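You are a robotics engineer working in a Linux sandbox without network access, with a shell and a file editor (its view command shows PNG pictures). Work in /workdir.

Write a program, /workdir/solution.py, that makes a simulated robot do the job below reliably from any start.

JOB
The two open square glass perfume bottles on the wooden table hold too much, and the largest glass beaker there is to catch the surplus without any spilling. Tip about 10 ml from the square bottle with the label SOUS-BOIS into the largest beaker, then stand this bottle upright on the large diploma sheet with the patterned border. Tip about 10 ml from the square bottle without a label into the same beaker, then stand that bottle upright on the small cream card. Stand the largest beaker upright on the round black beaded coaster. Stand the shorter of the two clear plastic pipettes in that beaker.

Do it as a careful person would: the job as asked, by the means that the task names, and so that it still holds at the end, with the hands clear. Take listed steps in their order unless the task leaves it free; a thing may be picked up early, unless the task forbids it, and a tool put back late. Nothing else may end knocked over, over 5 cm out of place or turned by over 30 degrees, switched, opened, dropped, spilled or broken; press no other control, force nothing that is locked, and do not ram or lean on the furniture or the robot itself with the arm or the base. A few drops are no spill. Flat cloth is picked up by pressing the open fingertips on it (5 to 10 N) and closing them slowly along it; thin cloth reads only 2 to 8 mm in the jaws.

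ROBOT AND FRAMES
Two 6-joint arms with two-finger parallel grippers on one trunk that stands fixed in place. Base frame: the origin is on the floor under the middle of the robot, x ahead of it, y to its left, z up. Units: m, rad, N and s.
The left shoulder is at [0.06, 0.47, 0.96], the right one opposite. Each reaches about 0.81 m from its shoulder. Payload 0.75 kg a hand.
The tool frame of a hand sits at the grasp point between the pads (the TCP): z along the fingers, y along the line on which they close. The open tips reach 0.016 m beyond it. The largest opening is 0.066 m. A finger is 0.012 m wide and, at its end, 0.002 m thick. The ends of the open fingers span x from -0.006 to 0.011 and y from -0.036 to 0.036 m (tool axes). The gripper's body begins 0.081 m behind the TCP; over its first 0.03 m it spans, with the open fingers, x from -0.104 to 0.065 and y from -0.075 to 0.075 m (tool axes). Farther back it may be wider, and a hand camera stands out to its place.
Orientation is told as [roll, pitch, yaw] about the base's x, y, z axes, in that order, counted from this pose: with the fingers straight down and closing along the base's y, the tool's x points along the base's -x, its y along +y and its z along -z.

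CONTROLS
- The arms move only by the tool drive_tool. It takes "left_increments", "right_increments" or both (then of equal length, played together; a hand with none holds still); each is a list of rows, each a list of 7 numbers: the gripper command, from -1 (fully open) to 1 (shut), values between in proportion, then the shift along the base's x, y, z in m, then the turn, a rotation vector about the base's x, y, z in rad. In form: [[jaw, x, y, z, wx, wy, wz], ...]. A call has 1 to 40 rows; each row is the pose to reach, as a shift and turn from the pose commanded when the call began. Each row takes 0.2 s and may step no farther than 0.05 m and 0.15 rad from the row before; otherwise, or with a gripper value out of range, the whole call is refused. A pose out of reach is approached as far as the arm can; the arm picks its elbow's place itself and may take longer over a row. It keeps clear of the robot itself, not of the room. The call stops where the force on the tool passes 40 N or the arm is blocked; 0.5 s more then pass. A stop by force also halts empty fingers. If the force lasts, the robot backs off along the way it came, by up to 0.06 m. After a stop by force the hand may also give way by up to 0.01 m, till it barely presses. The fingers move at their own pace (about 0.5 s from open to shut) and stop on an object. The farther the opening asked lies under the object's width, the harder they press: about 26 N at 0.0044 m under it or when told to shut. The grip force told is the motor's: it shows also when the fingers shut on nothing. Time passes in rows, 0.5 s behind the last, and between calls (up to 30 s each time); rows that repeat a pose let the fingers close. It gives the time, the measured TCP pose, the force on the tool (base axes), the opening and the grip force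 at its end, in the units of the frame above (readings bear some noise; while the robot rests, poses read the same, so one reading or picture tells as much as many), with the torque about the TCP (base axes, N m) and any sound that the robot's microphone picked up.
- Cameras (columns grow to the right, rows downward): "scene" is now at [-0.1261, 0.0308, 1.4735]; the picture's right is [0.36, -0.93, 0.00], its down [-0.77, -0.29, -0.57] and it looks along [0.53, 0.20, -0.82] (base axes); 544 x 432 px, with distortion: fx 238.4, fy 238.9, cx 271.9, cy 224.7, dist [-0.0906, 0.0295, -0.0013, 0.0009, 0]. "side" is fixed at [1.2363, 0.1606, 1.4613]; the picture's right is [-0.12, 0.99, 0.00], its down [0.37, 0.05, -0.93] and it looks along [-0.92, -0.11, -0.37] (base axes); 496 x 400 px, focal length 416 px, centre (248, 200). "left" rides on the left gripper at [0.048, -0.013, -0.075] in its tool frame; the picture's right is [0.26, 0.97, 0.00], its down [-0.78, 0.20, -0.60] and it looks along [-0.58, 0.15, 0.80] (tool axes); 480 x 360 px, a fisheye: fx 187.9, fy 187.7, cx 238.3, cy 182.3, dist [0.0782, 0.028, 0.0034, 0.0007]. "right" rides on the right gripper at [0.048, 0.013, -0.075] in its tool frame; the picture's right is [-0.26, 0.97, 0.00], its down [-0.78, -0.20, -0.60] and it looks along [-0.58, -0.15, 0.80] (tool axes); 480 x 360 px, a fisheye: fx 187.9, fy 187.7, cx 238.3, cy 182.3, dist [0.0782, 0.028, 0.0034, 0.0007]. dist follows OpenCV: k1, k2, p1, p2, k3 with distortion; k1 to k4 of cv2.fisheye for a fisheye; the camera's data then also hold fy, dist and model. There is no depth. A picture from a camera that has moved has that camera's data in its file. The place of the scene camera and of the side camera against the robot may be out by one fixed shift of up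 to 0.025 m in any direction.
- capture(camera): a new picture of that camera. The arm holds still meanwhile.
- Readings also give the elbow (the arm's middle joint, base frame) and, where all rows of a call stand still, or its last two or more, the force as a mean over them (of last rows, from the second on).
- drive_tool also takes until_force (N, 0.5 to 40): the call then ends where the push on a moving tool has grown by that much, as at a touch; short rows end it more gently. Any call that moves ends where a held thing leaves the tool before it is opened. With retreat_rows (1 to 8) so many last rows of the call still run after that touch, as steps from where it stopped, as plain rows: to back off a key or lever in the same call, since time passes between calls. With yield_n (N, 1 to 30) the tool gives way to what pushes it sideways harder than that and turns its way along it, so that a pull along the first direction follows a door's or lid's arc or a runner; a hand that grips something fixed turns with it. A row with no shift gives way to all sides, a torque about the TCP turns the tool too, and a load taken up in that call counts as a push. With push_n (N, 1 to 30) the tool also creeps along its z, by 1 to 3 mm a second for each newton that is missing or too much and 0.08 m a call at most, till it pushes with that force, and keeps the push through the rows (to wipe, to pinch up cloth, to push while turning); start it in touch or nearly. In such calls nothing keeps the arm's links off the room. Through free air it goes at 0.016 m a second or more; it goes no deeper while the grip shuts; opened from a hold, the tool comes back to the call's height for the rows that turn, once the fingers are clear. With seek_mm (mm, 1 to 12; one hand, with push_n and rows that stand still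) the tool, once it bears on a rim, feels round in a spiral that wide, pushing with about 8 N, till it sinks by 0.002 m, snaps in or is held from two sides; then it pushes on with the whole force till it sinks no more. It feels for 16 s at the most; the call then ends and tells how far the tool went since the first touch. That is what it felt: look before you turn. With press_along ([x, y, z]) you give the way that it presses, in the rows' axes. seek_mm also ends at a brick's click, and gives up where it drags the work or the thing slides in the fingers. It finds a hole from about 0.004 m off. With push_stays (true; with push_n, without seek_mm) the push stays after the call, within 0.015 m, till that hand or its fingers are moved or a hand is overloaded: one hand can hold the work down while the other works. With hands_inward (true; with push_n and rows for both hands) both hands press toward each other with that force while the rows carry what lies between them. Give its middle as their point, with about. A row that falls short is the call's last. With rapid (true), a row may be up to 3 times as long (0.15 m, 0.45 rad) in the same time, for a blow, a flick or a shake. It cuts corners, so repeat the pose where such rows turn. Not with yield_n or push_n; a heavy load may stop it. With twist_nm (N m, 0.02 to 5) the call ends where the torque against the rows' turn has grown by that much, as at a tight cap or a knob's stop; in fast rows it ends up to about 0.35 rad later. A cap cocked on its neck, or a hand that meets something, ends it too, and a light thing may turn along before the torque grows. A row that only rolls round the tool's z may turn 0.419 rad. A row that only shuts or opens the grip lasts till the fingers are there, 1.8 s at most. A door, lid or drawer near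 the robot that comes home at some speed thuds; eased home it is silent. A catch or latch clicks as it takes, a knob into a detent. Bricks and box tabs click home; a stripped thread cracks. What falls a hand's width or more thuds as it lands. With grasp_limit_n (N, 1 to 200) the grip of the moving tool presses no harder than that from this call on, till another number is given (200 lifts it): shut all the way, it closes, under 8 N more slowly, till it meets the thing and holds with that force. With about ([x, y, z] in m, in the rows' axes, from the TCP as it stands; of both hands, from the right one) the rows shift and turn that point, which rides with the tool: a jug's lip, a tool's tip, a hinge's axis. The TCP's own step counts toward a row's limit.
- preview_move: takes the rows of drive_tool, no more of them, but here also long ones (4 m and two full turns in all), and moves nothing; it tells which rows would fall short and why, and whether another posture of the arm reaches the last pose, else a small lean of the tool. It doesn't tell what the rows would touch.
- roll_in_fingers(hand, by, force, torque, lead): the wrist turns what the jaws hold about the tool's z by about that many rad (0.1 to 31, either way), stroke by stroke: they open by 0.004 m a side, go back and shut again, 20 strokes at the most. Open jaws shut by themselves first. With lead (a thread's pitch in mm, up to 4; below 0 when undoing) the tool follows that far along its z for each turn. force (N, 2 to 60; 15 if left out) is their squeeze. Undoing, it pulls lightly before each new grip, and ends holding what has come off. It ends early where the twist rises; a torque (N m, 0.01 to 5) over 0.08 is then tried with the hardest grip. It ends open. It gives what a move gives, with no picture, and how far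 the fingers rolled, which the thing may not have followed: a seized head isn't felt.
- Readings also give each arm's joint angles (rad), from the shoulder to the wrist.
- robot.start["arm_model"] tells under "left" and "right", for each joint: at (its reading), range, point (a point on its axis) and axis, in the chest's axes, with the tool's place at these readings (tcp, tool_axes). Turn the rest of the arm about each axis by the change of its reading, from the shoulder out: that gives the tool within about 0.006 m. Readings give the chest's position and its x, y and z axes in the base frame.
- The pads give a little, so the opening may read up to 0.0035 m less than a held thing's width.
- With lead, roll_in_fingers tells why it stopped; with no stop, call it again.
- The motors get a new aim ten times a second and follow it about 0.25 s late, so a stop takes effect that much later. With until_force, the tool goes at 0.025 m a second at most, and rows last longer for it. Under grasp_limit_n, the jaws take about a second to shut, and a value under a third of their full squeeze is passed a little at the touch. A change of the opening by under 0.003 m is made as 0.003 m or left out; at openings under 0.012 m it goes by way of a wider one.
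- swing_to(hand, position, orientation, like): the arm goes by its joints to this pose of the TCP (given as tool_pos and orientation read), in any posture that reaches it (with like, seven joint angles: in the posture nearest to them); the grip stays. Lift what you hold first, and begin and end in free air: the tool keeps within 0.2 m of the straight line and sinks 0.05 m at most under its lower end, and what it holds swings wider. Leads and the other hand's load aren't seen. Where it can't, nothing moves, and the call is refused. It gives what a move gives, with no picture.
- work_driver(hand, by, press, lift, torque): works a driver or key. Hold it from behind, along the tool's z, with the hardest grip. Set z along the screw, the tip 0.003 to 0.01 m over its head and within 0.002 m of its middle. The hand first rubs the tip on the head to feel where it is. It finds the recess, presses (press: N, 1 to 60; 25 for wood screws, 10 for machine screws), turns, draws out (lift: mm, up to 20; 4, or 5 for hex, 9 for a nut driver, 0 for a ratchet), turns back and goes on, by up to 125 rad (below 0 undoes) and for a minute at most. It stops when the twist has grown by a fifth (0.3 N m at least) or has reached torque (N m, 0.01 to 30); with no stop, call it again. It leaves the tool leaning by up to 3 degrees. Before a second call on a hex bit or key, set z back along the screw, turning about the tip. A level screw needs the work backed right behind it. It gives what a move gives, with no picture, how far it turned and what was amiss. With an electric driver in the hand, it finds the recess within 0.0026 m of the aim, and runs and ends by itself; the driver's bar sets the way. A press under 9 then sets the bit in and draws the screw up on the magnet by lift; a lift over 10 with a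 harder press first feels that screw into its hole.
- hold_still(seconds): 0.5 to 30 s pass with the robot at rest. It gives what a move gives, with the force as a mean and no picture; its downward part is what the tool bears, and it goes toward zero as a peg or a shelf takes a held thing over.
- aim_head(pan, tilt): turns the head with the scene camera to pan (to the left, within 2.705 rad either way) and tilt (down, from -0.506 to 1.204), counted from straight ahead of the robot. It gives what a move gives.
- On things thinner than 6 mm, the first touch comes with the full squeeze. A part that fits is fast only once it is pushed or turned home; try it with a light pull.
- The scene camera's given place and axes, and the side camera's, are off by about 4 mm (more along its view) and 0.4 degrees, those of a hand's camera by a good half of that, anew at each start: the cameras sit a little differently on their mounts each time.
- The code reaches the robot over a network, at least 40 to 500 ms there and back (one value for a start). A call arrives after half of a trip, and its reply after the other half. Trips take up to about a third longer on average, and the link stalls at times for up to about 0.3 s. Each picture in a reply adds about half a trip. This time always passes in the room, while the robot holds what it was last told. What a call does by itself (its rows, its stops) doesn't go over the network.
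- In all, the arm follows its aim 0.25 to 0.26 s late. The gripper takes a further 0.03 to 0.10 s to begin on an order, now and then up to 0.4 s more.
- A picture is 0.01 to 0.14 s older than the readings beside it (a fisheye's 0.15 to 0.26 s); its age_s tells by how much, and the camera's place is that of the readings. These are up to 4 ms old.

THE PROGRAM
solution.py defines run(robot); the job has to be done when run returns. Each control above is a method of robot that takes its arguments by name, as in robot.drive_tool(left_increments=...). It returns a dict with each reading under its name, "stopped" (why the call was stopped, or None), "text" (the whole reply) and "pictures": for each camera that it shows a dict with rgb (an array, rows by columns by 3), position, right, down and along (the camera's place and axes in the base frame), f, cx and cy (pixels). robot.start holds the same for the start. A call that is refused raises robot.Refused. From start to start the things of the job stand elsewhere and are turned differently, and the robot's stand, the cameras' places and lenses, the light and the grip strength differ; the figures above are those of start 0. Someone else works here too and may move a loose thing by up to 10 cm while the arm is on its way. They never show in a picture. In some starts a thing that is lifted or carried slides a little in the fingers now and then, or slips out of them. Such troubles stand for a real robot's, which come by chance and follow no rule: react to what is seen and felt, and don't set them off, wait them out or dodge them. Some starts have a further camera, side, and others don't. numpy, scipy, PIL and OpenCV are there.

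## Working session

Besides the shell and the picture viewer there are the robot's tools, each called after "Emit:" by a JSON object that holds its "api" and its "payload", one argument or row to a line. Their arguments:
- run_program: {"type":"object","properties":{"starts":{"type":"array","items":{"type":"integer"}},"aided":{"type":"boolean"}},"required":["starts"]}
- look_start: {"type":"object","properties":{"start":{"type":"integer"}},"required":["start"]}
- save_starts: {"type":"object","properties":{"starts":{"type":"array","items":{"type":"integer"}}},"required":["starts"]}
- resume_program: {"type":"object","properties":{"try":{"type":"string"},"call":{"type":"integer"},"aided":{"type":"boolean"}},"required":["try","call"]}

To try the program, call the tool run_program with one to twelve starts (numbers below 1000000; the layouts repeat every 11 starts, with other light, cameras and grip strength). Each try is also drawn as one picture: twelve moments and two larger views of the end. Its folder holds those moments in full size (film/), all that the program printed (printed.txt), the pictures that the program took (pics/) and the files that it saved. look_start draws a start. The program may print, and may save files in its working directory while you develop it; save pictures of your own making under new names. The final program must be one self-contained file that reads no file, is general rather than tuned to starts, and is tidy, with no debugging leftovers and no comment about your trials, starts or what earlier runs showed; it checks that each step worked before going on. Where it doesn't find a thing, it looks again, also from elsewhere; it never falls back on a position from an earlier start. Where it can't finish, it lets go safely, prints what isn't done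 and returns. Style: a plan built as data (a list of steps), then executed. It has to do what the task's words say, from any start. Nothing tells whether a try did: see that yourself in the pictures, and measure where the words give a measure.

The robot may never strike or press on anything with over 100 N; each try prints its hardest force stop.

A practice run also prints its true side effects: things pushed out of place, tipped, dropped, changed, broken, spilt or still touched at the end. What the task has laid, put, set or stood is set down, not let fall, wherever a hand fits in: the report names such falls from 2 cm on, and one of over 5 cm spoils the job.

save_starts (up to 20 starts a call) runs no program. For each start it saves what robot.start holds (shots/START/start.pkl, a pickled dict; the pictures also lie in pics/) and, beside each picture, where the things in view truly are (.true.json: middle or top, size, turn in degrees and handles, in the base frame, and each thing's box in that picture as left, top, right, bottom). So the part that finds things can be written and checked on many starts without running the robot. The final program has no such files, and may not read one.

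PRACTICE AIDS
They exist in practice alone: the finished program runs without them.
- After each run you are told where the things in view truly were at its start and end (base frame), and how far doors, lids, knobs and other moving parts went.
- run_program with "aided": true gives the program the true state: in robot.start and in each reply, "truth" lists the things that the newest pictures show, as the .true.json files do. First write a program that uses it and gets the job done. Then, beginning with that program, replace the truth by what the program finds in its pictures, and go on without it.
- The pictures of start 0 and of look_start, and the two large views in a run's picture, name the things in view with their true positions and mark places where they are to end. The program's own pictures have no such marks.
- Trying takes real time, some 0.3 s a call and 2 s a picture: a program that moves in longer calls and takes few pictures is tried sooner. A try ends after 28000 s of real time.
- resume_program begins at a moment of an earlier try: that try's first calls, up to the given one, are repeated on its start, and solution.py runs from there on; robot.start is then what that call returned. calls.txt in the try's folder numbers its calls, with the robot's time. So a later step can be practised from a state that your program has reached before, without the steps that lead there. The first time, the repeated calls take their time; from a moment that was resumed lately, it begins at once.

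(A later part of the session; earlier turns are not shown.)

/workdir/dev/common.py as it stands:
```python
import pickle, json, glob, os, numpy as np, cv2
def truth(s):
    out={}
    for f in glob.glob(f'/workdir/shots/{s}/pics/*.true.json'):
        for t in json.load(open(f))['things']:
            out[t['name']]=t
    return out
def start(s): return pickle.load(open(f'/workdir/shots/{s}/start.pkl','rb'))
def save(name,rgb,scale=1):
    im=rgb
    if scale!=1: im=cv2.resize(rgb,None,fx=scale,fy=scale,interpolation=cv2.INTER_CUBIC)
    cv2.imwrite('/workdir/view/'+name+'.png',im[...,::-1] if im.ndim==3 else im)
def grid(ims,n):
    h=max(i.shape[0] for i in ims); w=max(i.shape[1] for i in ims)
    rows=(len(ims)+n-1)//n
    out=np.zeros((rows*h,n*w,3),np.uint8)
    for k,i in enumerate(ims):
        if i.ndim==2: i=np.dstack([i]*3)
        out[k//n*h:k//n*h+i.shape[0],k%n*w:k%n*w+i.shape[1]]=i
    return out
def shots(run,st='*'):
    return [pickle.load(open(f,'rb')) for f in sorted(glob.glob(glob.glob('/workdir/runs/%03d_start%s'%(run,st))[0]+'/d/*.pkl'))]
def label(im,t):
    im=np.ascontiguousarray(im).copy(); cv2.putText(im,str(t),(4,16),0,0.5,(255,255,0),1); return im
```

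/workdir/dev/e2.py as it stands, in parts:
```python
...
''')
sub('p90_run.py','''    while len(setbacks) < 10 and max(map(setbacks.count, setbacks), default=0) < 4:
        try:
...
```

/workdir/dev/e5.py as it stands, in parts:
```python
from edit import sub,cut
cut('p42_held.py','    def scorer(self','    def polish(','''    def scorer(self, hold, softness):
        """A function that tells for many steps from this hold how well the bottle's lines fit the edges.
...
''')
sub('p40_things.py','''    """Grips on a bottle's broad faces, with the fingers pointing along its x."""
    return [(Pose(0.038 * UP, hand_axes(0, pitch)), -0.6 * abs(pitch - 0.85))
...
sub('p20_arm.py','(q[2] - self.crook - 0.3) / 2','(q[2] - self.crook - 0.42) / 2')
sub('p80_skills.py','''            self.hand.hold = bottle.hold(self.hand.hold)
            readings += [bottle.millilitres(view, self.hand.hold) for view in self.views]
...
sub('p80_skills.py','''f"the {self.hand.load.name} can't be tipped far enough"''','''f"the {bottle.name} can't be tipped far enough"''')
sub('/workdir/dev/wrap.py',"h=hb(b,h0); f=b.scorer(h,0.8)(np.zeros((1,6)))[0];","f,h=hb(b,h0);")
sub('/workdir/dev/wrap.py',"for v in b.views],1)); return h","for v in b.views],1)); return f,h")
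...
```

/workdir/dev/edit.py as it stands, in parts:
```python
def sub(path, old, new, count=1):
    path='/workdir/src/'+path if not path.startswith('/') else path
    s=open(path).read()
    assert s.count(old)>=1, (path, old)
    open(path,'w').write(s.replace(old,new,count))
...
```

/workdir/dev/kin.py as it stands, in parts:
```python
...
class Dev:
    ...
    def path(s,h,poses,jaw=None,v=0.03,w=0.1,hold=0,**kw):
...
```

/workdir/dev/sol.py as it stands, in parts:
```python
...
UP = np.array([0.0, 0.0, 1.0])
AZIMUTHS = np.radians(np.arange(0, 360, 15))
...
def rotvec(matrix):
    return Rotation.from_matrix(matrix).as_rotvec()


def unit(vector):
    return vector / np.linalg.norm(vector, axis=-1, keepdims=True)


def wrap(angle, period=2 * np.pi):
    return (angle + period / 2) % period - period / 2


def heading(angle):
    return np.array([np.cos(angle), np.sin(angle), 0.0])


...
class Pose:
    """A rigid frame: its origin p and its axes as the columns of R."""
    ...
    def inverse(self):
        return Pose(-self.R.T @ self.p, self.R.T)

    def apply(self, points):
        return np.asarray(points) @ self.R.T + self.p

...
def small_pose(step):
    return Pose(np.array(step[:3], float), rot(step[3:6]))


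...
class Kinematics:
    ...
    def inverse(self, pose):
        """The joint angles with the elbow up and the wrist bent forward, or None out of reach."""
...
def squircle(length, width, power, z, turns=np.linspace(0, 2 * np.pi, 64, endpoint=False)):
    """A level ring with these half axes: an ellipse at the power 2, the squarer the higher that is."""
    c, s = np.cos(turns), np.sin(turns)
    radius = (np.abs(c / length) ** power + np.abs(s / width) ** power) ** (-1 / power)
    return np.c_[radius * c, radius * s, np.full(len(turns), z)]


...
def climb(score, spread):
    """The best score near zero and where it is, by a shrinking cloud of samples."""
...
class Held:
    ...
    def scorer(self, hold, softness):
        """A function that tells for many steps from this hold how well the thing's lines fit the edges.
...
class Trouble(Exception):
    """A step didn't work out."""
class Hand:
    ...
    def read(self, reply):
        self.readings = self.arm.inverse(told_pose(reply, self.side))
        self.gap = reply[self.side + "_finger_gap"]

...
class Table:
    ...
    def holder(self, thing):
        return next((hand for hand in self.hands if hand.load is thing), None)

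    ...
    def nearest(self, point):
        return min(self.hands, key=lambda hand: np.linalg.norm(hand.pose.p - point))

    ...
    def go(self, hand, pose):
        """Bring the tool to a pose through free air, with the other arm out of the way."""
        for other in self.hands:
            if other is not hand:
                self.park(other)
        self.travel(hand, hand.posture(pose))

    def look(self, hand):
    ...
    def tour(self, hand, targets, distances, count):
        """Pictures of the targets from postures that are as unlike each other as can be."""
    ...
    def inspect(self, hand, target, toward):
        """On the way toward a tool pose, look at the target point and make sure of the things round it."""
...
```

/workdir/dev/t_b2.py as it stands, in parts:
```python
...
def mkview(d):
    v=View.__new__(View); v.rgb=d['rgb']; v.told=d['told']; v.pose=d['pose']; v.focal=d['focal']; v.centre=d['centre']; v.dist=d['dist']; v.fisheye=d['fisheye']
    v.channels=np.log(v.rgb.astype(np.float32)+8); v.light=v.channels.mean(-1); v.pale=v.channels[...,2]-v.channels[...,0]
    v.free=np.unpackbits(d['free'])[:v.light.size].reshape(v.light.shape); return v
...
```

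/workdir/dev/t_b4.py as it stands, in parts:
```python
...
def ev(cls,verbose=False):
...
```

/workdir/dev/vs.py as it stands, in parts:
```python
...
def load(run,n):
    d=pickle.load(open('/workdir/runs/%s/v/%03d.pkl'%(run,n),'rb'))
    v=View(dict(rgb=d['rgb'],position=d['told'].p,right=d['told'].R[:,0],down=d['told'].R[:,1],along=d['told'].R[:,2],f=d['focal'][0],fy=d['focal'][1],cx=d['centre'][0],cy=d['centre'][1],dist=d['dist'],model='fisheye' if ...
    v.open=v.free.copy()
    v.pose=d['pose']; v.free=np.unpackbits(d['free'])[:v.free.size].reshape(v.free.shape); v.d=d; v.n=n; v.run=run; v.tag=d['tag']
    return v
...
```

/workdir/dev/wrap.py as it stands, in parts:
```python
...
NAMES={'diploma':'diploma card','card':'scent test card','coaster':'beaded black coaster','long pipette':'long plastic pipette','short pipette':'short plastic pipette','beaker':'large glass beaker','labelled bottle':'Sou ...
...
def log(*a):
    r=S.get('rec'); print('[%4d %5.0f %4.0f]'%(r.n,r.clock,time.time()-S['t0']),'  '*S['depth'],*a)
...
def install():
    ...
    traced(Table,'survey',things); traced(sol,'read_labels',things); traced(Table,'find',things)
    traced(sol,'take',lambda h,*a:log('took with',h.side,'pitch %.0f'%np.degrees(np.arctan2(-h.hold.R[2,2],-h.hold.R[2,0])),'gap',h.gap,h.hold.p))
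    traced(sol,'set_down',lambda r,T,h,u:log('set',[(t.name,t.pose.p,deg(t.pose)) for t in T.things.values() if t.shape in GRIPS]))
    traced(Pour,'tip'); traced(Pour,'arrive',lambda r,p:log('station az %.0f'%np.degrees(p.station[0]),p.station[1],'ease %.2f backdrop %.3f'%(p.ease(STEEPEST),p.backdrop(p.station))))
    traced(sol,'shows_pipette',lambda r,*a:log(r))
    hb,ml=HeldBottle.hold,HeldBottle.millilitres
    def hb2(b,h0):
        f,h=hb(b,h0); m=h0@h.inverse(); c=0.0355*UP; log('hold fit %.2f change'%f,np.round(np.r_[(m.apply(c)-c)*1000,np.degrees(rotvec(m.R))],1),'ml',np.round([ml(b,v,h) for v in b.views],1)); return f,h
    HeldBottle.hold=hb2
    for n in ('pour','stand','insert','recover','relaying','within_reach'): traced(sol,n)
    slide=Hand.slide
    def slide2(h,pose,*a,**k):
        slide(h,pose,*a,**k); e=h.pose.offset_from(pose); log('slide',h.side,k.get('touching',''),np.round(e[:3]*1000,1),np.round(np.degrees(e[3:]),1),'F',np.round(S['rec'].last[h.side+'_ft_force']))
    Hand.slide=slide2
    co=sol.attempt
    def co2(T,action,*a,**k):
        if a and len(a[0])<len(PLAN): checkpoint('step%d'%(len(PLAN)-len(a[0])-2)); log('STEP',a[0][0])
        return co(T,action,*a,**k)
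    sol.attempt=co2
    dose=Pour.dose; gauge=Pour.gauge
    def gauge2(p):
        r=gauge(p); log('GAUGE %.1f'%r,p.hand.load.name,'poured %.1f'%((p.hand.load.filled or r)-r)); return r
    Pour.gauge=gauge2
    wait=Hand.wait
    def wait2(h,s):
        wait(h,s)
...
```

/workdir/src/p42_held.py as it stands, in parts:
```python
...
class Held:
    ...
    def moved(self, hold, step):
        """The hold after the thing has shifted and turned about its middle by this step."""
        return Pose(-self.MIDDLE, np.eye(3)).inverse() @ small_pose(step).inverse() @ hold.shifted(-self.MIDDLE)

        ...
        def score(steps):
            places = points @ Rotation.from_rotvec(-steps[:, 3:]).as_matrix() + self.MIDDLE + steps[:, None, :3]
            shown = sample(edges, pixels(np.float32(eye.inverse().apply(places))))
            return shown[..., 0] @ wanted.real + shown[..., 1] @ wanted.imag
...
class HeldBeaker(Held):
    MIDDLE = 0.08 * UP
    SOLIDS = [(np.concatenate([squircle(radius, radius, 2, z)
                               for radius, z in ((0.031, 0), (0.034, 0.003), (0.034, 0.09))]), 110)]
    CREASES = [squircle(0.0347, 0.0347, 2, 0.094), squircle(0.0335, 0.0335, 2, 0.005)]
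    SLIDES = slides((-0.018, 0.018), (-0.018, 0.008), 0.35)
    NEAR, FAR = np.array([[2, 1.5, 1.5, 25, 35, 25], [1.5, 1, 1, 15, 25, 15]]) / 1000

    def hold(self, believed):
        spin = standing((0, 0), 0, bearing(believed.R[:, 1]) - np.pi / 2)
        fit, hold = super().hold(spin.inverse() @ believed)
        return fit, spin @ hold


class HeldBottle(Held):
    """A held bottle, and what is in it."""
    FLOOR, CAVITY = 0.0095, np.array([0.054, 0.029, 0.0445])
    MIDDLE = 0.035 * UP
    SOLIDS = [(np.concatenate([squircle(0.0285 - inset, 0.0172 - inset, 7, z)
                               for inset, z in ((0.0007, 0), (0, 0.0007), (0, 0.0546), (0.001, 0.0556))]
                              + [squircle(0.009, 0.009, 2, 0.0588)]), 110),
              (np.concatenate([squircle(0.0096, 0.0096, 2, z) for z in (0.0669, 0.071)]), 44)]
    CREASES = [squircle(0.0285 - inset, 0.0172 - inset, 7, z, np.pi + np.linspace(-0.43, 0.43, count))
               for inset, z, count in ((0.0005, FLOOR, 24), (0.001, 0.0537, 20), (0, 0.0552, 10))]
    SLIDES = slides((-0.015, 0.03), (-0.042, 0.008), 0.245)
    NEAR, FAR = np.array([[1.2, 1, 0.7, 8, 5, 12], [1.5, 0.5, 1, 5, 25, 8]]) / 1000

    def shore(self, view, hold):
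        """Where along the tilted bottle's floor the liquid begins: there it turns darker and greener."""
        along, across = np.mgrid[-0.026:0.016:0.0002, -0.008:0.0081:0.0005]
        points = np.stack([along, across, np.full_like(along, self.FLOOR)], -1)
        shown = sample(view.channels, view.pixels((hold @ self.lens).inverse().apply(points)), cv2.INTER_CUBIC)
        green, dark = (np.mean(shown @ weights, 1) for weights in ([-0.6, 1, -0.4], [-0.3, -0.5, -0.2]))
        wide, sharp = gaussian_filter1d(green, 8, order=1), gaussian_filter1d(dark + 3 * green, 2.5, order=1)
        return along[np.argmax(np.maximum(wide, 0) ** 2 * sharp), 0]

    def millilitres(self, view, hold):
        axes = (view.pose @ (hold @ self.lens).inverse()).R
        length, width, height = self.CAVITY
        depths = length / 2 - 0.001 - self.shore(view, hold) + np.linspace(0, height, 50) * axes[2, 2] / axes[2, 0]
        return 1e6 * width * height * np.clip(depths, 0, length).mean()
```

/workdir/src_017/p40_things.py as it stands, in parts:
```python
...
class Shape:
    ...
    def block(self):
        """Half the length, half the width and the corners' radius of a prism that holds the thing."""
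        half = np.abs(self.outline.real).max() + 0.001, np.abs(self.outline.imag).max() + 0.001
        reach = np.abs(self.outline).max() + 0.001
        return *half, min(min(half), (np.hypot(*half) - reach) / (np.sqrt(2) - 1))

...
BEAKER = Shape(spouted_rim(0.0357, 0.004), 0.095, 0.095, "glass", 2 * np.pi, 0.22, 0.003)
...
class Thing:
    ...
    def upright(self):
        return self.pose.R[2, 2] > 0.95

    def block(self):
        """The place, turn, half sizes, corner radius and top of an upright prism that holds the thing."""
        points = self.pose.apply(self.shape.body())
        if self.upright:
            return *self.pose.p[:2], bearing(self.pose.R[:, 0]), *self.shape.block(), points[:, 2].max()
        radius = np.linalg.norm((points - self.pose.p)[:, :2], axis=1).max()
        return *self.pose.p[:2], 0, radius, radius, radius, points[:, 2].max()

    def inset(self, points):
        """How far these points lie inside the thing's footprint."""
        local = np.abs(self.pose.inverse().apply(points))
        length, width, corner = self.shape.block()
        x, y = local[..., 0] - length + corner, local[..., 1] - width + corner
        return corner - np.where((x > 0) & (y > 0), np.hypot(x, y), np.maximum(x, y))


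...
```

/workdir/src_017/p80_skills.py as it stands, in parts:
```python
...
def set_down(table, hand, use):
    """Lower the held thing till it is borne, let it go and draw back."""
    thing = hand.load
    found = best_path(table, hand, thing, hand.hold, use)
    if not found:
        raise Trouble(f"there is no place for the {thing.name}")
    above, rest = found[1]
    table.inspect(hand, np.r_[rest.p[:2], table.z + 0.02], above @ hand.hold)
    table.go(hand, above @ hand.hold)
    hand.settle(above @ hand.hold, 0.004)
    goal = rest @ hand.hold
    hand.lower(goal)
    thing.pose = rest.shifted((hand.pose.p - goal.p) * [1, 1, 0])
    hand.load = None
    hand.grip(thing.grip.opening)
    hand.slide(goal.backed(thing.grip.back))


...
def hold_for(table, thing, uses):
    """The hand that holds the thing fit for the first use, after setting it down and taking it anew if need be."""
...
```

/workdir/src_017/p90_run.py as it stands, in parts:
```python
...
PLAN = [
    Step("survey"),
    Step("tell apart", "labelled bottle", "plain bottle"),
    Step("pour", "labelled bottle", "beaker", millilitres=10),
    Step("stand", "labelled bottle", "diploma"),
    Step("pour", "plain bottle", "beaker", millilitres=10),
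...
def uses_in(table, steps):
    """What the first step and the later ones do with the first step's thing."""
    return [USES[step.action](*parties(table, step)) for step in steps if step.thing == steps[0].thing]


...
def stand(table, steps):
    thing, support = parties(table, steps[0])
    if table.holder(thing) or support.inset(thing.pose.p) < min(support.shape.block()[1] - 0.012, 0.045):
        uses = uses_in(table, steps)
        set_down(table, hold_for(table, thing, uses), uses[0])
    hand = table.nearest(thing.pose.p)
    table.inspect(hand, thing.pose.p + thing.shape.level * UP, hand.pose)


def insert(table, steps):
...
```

```bash
cd /workdir/dev; cat > t_b5.py <<'E'
import sol,pickle,glob,sys,re,numpy as np,cv2,time
from common import *
from sol import *
from t_b2 import mkview
np.set_printoptions(precision=1,suppress=True,linewidth=200)
data=pickle.load(open('cache/beakers.pkl','rb'))
class S(HeldBeaker):
    MIDDLE=0.09*UP
    CREASES=[squircle(0.0352,0.0352,2,0.094,np.linspace(0,2*np.pi,160,endpoint=False))]
def lean(views,pose,cls=S):
    hs=[cls([v],v.pose) for v in views]; sc=[h.scorer(pose.inverse(),0.8) for h in hs]
    best=[]
    for tilt in [np.zeros(3)]+[0.22*heading(a) for a in AZIMUTHS[::3]]:
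        base=np.r_[0,0,0,tilt]; spread=np.array([3,3,1,40,40,1])/1000
        f,st=climb(lambda s: sum(x(s+base) for x in sc)/len(sc)-(s/spread)**2@np.full(6,0.002),spread); best.append((f,st+base))
    f,st=max(best,key=lambda b:b[0])
    return best[0][0],f,st
rng=np.random.default_rng(0)
for name,_,a,h in data:
    pose=a['things']['beaker']; out=[]
    for views in ([mkview(a)],[mkview(a),mkview(h)]):
        f0,f,st=lean(views,pose); out.append('up %.2f best %.2f tilt %4.1f'%(f0,f,np.degrees(np.linalg.norm(st[3:5]))))
        fake=pose@Pose(0.09*UP,np.eye(3))@small_pose(np.r_[0,0,0,0.24*heading(rng.uniform(0,6.3))])@Pose(-0.09*UP,np.eye(3))
        f0,f,st=lean(views,fake); out.append('[fake up %.2f best %.2f tilt %4.1f]'%(f0,f,np.degrees(np.linalg.norm(st[3:5]))))
    print(name,*out)
E
OMP_NUM_THREADS=1 python t_b5.py
```

```text
013_start0 up 0.38 best 0.38 tilt  1.1 [fake up 0.29 best 0.33 tilt 14.0] up 0.28 best 0.28 tilt  0.7 [fake up 0.22 best 0.28 tilt 12.9]
013_start10 up 0.38 best 0.38 tilt  1.6 [fake up 0.25 best 0.32 tilt 12.6] up 0.32 best 0.32 tilt  1.8 [fake up 0.20 best 0.28 tilt 13.5]
013_start3 up 0.48 best 0.48 tilt  0.6 [fake up 0.37 best 0.40 tilt 12.6] up 0.34 best 0.34 tilt  0.6 [fake up 0.26 best 0.30 tilt 12.8]
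013_start4 up 0.41 best 0.41 tilt  1.1 [fake up 0.26 best 0.37 tilt 13.5] up 0.33 best 0.33 tilt  1.3 [fake up 0.22 best 0.30 tilt 15.0]
013_start5 up 0.41 best 0.41 tilt  1.1 [fake up 0.26 best 0.38 tilt 14.6] up 0.32 best 0.32 tilt  0.5 [fake up 0.21 best 0.31 tilt 12.8]
013_start6 up 0.43 best 0.43 tilt  0.6 [fake up 0.39 best 0.40 tilt 11.1] up 0.33 best 0.33 tilt  0.8 [fake up 0.27 best 0.33 tilt 13.3]
013_start7 up 0.44 best 0.44 tilt  1.0 [fake up 0.38 best 0.40 tilt 13.6] up 0.33 best 0.33 tilt  0.7 [fake up 0.29 best 0.33 tilt 12.8]
014_start11 up 0.37 best 0.37 tilt  1.1 [fake up 0.27 best 0.32 tilt 14.3] up 0.26 best 0.26 tilt  1.3 [fake up 0.17 best 0.25 tilt 12.7]
014_start12 up 0.42 best 0.42 tilt  1.0 [fake up 0.39 best 0.40 tilt 10.5] up 0.32 best 0.32 tilt  2.2 [fake up 0.24 best 0.27 tilt 13.8]
014_start13 up 0.41 best 0.41 tilt  0.5 [fake up 0.32 best 0.37 tilt 13.0] up 0.30 best 0.30 tilt  0.6 [fake up 0.24 best 0.28 tilt 11.1]
014_start14 up 0.40 best 0.40 tilt  1.7 [fake up 0.31 best 0.38 tilt 12.0] up 0.33 best 0.33 tilt  1.8 [fake up 0.23 best 0.31 tilt 13.4]
014_start15 up 0.40 best 0.40 tilt  0.9 [fake up 0.29 best 0.34 tilt 14.2] up 0.33 best 0.33 tilt  1.1 [fake up 0.23 best 0.29 tilt 14.2]
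014_start16 up 0.44 best 0.44 tilt  1.6 [fake up 0.31 best 0.41 tilt 14.2] up 0.33 best 0.33 tilt  0.9 [fake up 0.23 best 0.29 tilt 12.9]
014_start17 up 0.45 best 0.45 tilt  0.7 [fake up 0.32 best 0.45 tilt 13.0] up 0.35 best 0.35 tilt  0.6 [fake up 0.27 best 0.34 tilt 12.6]
014_start18 up 0.43 best 0.43 tilt  1.0 [fake up 0.35 best 0.36 tilt 11.3] up 0.31 best 0.31 tilt  0.5 [fake up 0.24 best 0.28 tilt 13.0]
014_start19 up 0.40 best 0.40 tilt  1.0 [fake up 0.31 best 0.35 tilt 14.6] up 0.32 best 0.32 tilt  1.4 [fake up 0.23 best 0.31 tilt 12.6]
014_start20 up 0.29 best 0.29 tilt  2.3 [fake up 0.23 best 0.27 tilt 16.5] up 0.28 best 0.28 tilt  2.3 [fake up 0.19 best 0.25 tilt 11.5]
014_start21 up 0.40 best 0.40 tilt  0.8 [fake up 0.22 best 0.34 tilt 13.6] up 0.29 best 0.29 tilt  1.0 [fake up 0.21 best 0.28 tilt 12.5]
016_start2 up 0.42 best 0.42 tilt  2.3 [fake up 0.33 best 0.42 tilt 11.7] up 0.31 best 0.31 tilt  0.7 [fake up 0.25 best 0.27 tilt 14.3]
016_start22 up 0.39 best 0.39 tilt  0.4 [fake up 0.26 best 0.33 tilt 13.1] up 0.27 best 0.27 tilt  0.7 [fake up 0.21 best 0.29 tilt 13.1]
016_start23 up 0.42 best 0.42 tilt  2.1 [fake up 0.36 best 0.39 tilt 12.4] up 0.37 best 0.37 tilt  2.1 [fake up 0.25 best 0.36 tilt 13.8]
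016_start24 up 0.42 best 0.42 tilt  1.0 [fake up 0.30 best 0.40 tilt 11.6] up 0.33 best 0.33 tilt  1.2 [fake up 0.24 best 0.32 tilt 12.7]
016_start25 up 0.40 best 0.40 tilt  1.7 [fake up 0.24 best 0.31 tilt 12.3] up 0.32 best 0.32 tilt  1.7 [fake up 0.21 best 0.30 tilt 12.0]
016_start26 up 0.34 best 0.34 tilt  2.4 [fake up 0.22 best 0.31 tilt 15.3] up 0.28 best 0.28 tilt  2.1 [fake up 0.15 best 0.25 tilt 14.1]
016_start27 up 0.32 best 0.32 tilt  2.8 [fake up 0.18 best 0.30 tilt 13.3] up 0.29 best 0.29 tilt  1.0 [fake up 0.20 best 0.27 tilt 13.6]
016_start28 up 0.48 best 0.48 tilt  0.5 [fake up 0.38 best 0.42 tilt 13.7] up 0.37 best 0.37 tilt  0.5 [fake up 0.28 best 0.35 tilt 12.9]
016_start29 up 0.40 best 0.40 tilt  2.7 [fake up 0.32 best 0.34 tilt 12.6] up 0.29 best 0.29 tilt  2.2 [fake up 0.24 best 0.28 tilt 11.1]
016_start30 up 0.29 best 0.29 tilt  2.1 [fake up 0.25 best 0.28 tilt 11.3] up 0.25 best 0.25 tilt  2.2 [fake up 0.16 best 0.22 tilt 15.2]
016_start31 up 0.39 best 0.39 tilt  1.2 [fake up 0.23 best 0.34 tilt 13.2] up 0.33 best 0.33 tilt  1.7 [fake up 0.21 best 0.31 tilt 14.9]
016_start32 up 0.37 best 0.37 tilt  1.6 [fake up 0.27 best 0.37 tilt 12.2] up 0.28 best 0.28 tilt  1.9 [fake up 0.17 best 0.25 tilt 13.6]
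017_start31 up 0.34 best 0.35 tilt 13.3 [fake up 0.29 best 0.33 tilt 15.4] up 0.30 best 0.31 tilt 11.9 [fake up 0.21 best 0.28 tilt 15.7]
017_start35 up 0.43 best 0.43 tilt  0.6 [fake up 0.32 best 0.42 tilt 13.0] up 0.34 best 0.34 tilt  1.1 [fake up 0.26 best 0.30 tilt 14.3]
017_start36 up 0.47 best 0.47 tilt  0.4 [fake up 0.33 best 0.39 tilt 12.9] up 0.35 best 0.35 tilt  1.1 [fake up 0.28 best 0.35 tilt 13.2]
017_start38 up 0.43 best 0.43 tilt  0.4 [fake up 0.33 best 0.40 tilt 12.7] up 0.29 best 0.29 tilt  0.7 [fake up 0.15 best 0.27 tilt 13.1]
017_start39 up 0.41 best 0.41 tilt  0.9 [fake up 0.33 best 0.37 tilt 11.8] up 0.30 best 0.30 tilt  1.0 [fake up 0.21 best 0.29 tilt 12.9]
017_start41 up 0.31 best 0.31 tilt  5.1 [fake up 0.25 best 0.28 tilt 12.3] up 0.29 best 0.29 tilt  1.0 [fake up 0.20 best 0.26 tilt 14.8]
017_start42 up 0.31 best 0.31 tilt  0.5 [fake up 0.25 best 0.31 tilt 10.9] up 0.27 best 0.27 tilt  1.6 [fake up 0.19 best 0.25 tilt 13.9]
017_start43 up 0.35 best 0.35 tilt  0.5 [fake up 0.25 best 0.34 tilt 13.2] up 0.32 best 0.32 tilt  0.3 [fake up 0.23 best 0.30 tilt 13.3]
017_start46 up 0.46 best 0.46 tilt  2.5 [fake up 0.33 best 0.42 tilt 12.2] up 0.30 best 0.30 tilt  2.1 [fake up 0.24 best 0.27 tilt 12.3]
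017_start52 up 0.38 best 0.38 tilt  0.5 [fake up 0.25 best 0.31 tilt 14.2] up 0.31 best 0.31 tilt  0.9 [fake up 0.20 best 0.30 tilt 13.0]
017_start53 up 0.41 best 0.41 tilt  0.2 [fake up 0.29 best 0.37 tilt 14.3] up 0.30 best 0.30 tilt  0.4 [fake up 0.18 best 0.27 tilt 13.5]
017_start54 up 0.25 best 0.26 tilt 13.0 [fake up 0.14 best 0.24 tilt 11.2] up 0.22 best 0.22 tilt  0.0 [fake up 0.18 best 0.21 tilt 13.7]
```

```bash
cd /workdir/dev; cat edit.py; python - <<'E'
from edit import *
sub('p42_held.py','''    MIDDLE = 0.08 * UP
    SOLIDS = [(np.concatenate([squircle(radius, radius, 2, z)
                               for radius, z in ((0.031, 0), (0.034, 0.003), (0.034, 0.09))]), 110)]
    CREASES = [squircle(0.0347, 0.0347, 2, 0.094), squircle(0.0335, 0.0335, 2, 0.005)]
''','''    MIDDLE = 0.085 * UP
    SOLIDS = [(np.concatenate([squircle(radius, radius, 2, z)
                               for radius, z in ((0.031, 0), (0.034, 0.003), (0.034, 0.07))]), 90)]
    CREASES = [squircle(0.0353, 0.0353, 2, 0.094, np.linspace(0, 2 * np.pi, 96, endpoint=False)),
               squircle(0.0335, 0.0335, 2, 0.005)]
''')
sub('p42_held.py','''class HeldBottle(Held):''','''def beaker_stance(views, pose):
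    """How a beaker that is believed to stand upright at this pose stands or leans in views from several sides."""
    sights = [HeldBeaker([view], view.pose) for view in views]
    scores, spread = [sight.scorer(pose.inverse(), 0.8) for sight in sights], np.array([3, 3, 1, 40, 40, 1]) / 1000
    options = []
    for lean in [np.zeros(6)] + [np.r_[0, 0, 0, 0.22 * heading(azimuth)] for azimuth in AZIMUTHS[::3]]:
        fit, step = climb(lambda steps: np.mean([score(lean + steps) for score in scores], 0)
                          - 0.002 * np.sum((steps / spread) ** 2, 1), spread)
        options.append((fit, lean + step))
    return sights[0].moved(pose.inverse(), max(options, key=lambda option: option[0])[1]).inverse()


class HeldBottle(Held):''')
sub('p40_things.py','return self.pose.R[2, 2] > 0.95','return self.pose.R[2, 2] > np.cos(0.11)')
sub('p80_skills.py','''    table.go(hand, above @ hand.hold)
    hand.settle''','''    table.go(hand, above @ hand.hold)
    if thing.shape is BEAKER:
        view, lens = table.look(hand), hand.arm.lens()
        fit, hold = HeldBeaker([view], lens).hold(hand.hold)
        if fit > 0.12:
            hand.hold = hold @ lens @ view.pose.inverse() @ hand.pose
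    hand.settle''')
sub('p90_run.py','''    if table.holder(thing) or support.inset(thing.pose.p) < min(support.shape.block()[1] - 0.012, 0.045):
        uses = uses_in(table, steps)
        set_down(table, hold_for(table, thing, uses), uses[0])
    hand = table.nearest(thing.pose.p)
    table.inspect(hand, thing.pose.p + thing.shape.level * UP, hand.pose)
''','''    centred = support.inset(thing.pose.p) > min(support.shape.block()[1] - 0.012, 0.045)
    if table.holder(thing) or not (centred and thing.upright):
        uses = uses_in(table, steps)
        set_down(table, hold_for(table, thing, uses), uses[0])
    hand, top = table.nearest(thing.pose.p), thing.pose.p + thing.shape.level * UP
    views = table.inspect(hand, top, hand.pose)
    if thing.shape is BEAKER:
        seen = replace(thing, pose=beaker_stance(views + table.tour(hand, [top], [0.2], 3), thing.pose))
        if not seen.upright:
            thing.pose = seen.pose
            raise Trouble(f"the {thing.name} leans")
''')
E
python build.py; python - <<'E'
import re
s=open('/workdir/dev/wrap.py').read()
s=s.replace("    HeldBottle.hold=hb2\n","""    HeldBottle.hold=hb2
    hk=HeldBeaker.hold; bs=sol.beaker_stance
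    def hk2(b,h0):
        f,h=hk(b,h0); m=h0@h.inverse(); log('beaker hold fit %.2f foot moved'%f,np.round(m.p*1000,1),'turn',np.round(np.degrees(rotvec(m.R)),1))
        if S.get('spoil'): S['spoil']-=1; log('INJECT spoiled hold'); h=Pose(0.085*UP,np.eye(3))@small_pose(np.r_[0,0,0,0.15*unit(h.p*[1,1,0])])@Pose(-0.085*UP,np.eye(3))@h
        return f,h
    def bs2(views,pose):
        r=bs(views,pose); t=S['rec'].truth.get(NAMES['beaker']); log('stance tilt %.1f'%np.degrees(np.arccos(r.R[2,2])),'views',len(views),'true',t and (t['tilt'],np.round((np.array(t['centre'])-r.apply([0,0,0.0475]))*1000))); return r
    HeldBeaker.hold=hk2; sol.beaker_stance=bs2
""")
open('/workdir/dev/wrap.py','w').write(s)
E
OMP_NUM_THREADS=1 python - <<'E'
import sys; sys.path.insert(0,'/workdir/dev')
from t_b4 import *
ev(HeldBeaker)
out=[]
for name,_,a,h in data:
    r=beaker_stance([mkview(a),mkview(h)],a['things']['beaker']); out.append(np.degrees(np.arccos(r.R[2,2])))
print(np.array(out))
E
cat > /workdir/solution.py <<'E'
import sys; sys.path.insert(0,'/workdir/dev')
import wrap, sol, os
def run(robot):
    sol.PLAN[1:]=[sol.PLAN[6]]
    wrap.S['spoil']=int(robot.start['pictures']['scene']['rgb'].sum()%2)
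    wrap.run(robot)
E
```

```text
def sub(path, old, new, count=1):
    path='/workdir/src/'+path if not path.startswith('/') else path
    s=open(path).read()
    assert s.count(old)>=1, (path, old)
    open(path,'w').write(s.replace(old,new,count))
def cut(path, a, b, new):
    path='/workdir/src/'+path
    s=open(path).read(); i=s.index(a); j=s.index(b,i) if b else len(s)
    open(path,'w').write(s[:i]+new+s[j:])
HeldBeaker mean [-0.6 -0.3  0.4] rms [1.7 1.  2.1] max [4.3 3.  5. ] tilt mean -0.4 rms 1.0 max 2.8 fit min 0.18 med 0.27
[ 1.2  1.7  0.6  1.3  0.2  0.6  1.   1.6  2.   1.3  1.6  0.8  1.2  0.5  0.5  1.4  2.   1.2  1.   1.   2.   1.2  1.7  1.7  0.3  0.4  1.7  1.8  1.3  1.8 12.6  1.1  0.5  1.2  0.5  0.8  0.3  0.2  1.4
  0.8  0.4  0.3]
```

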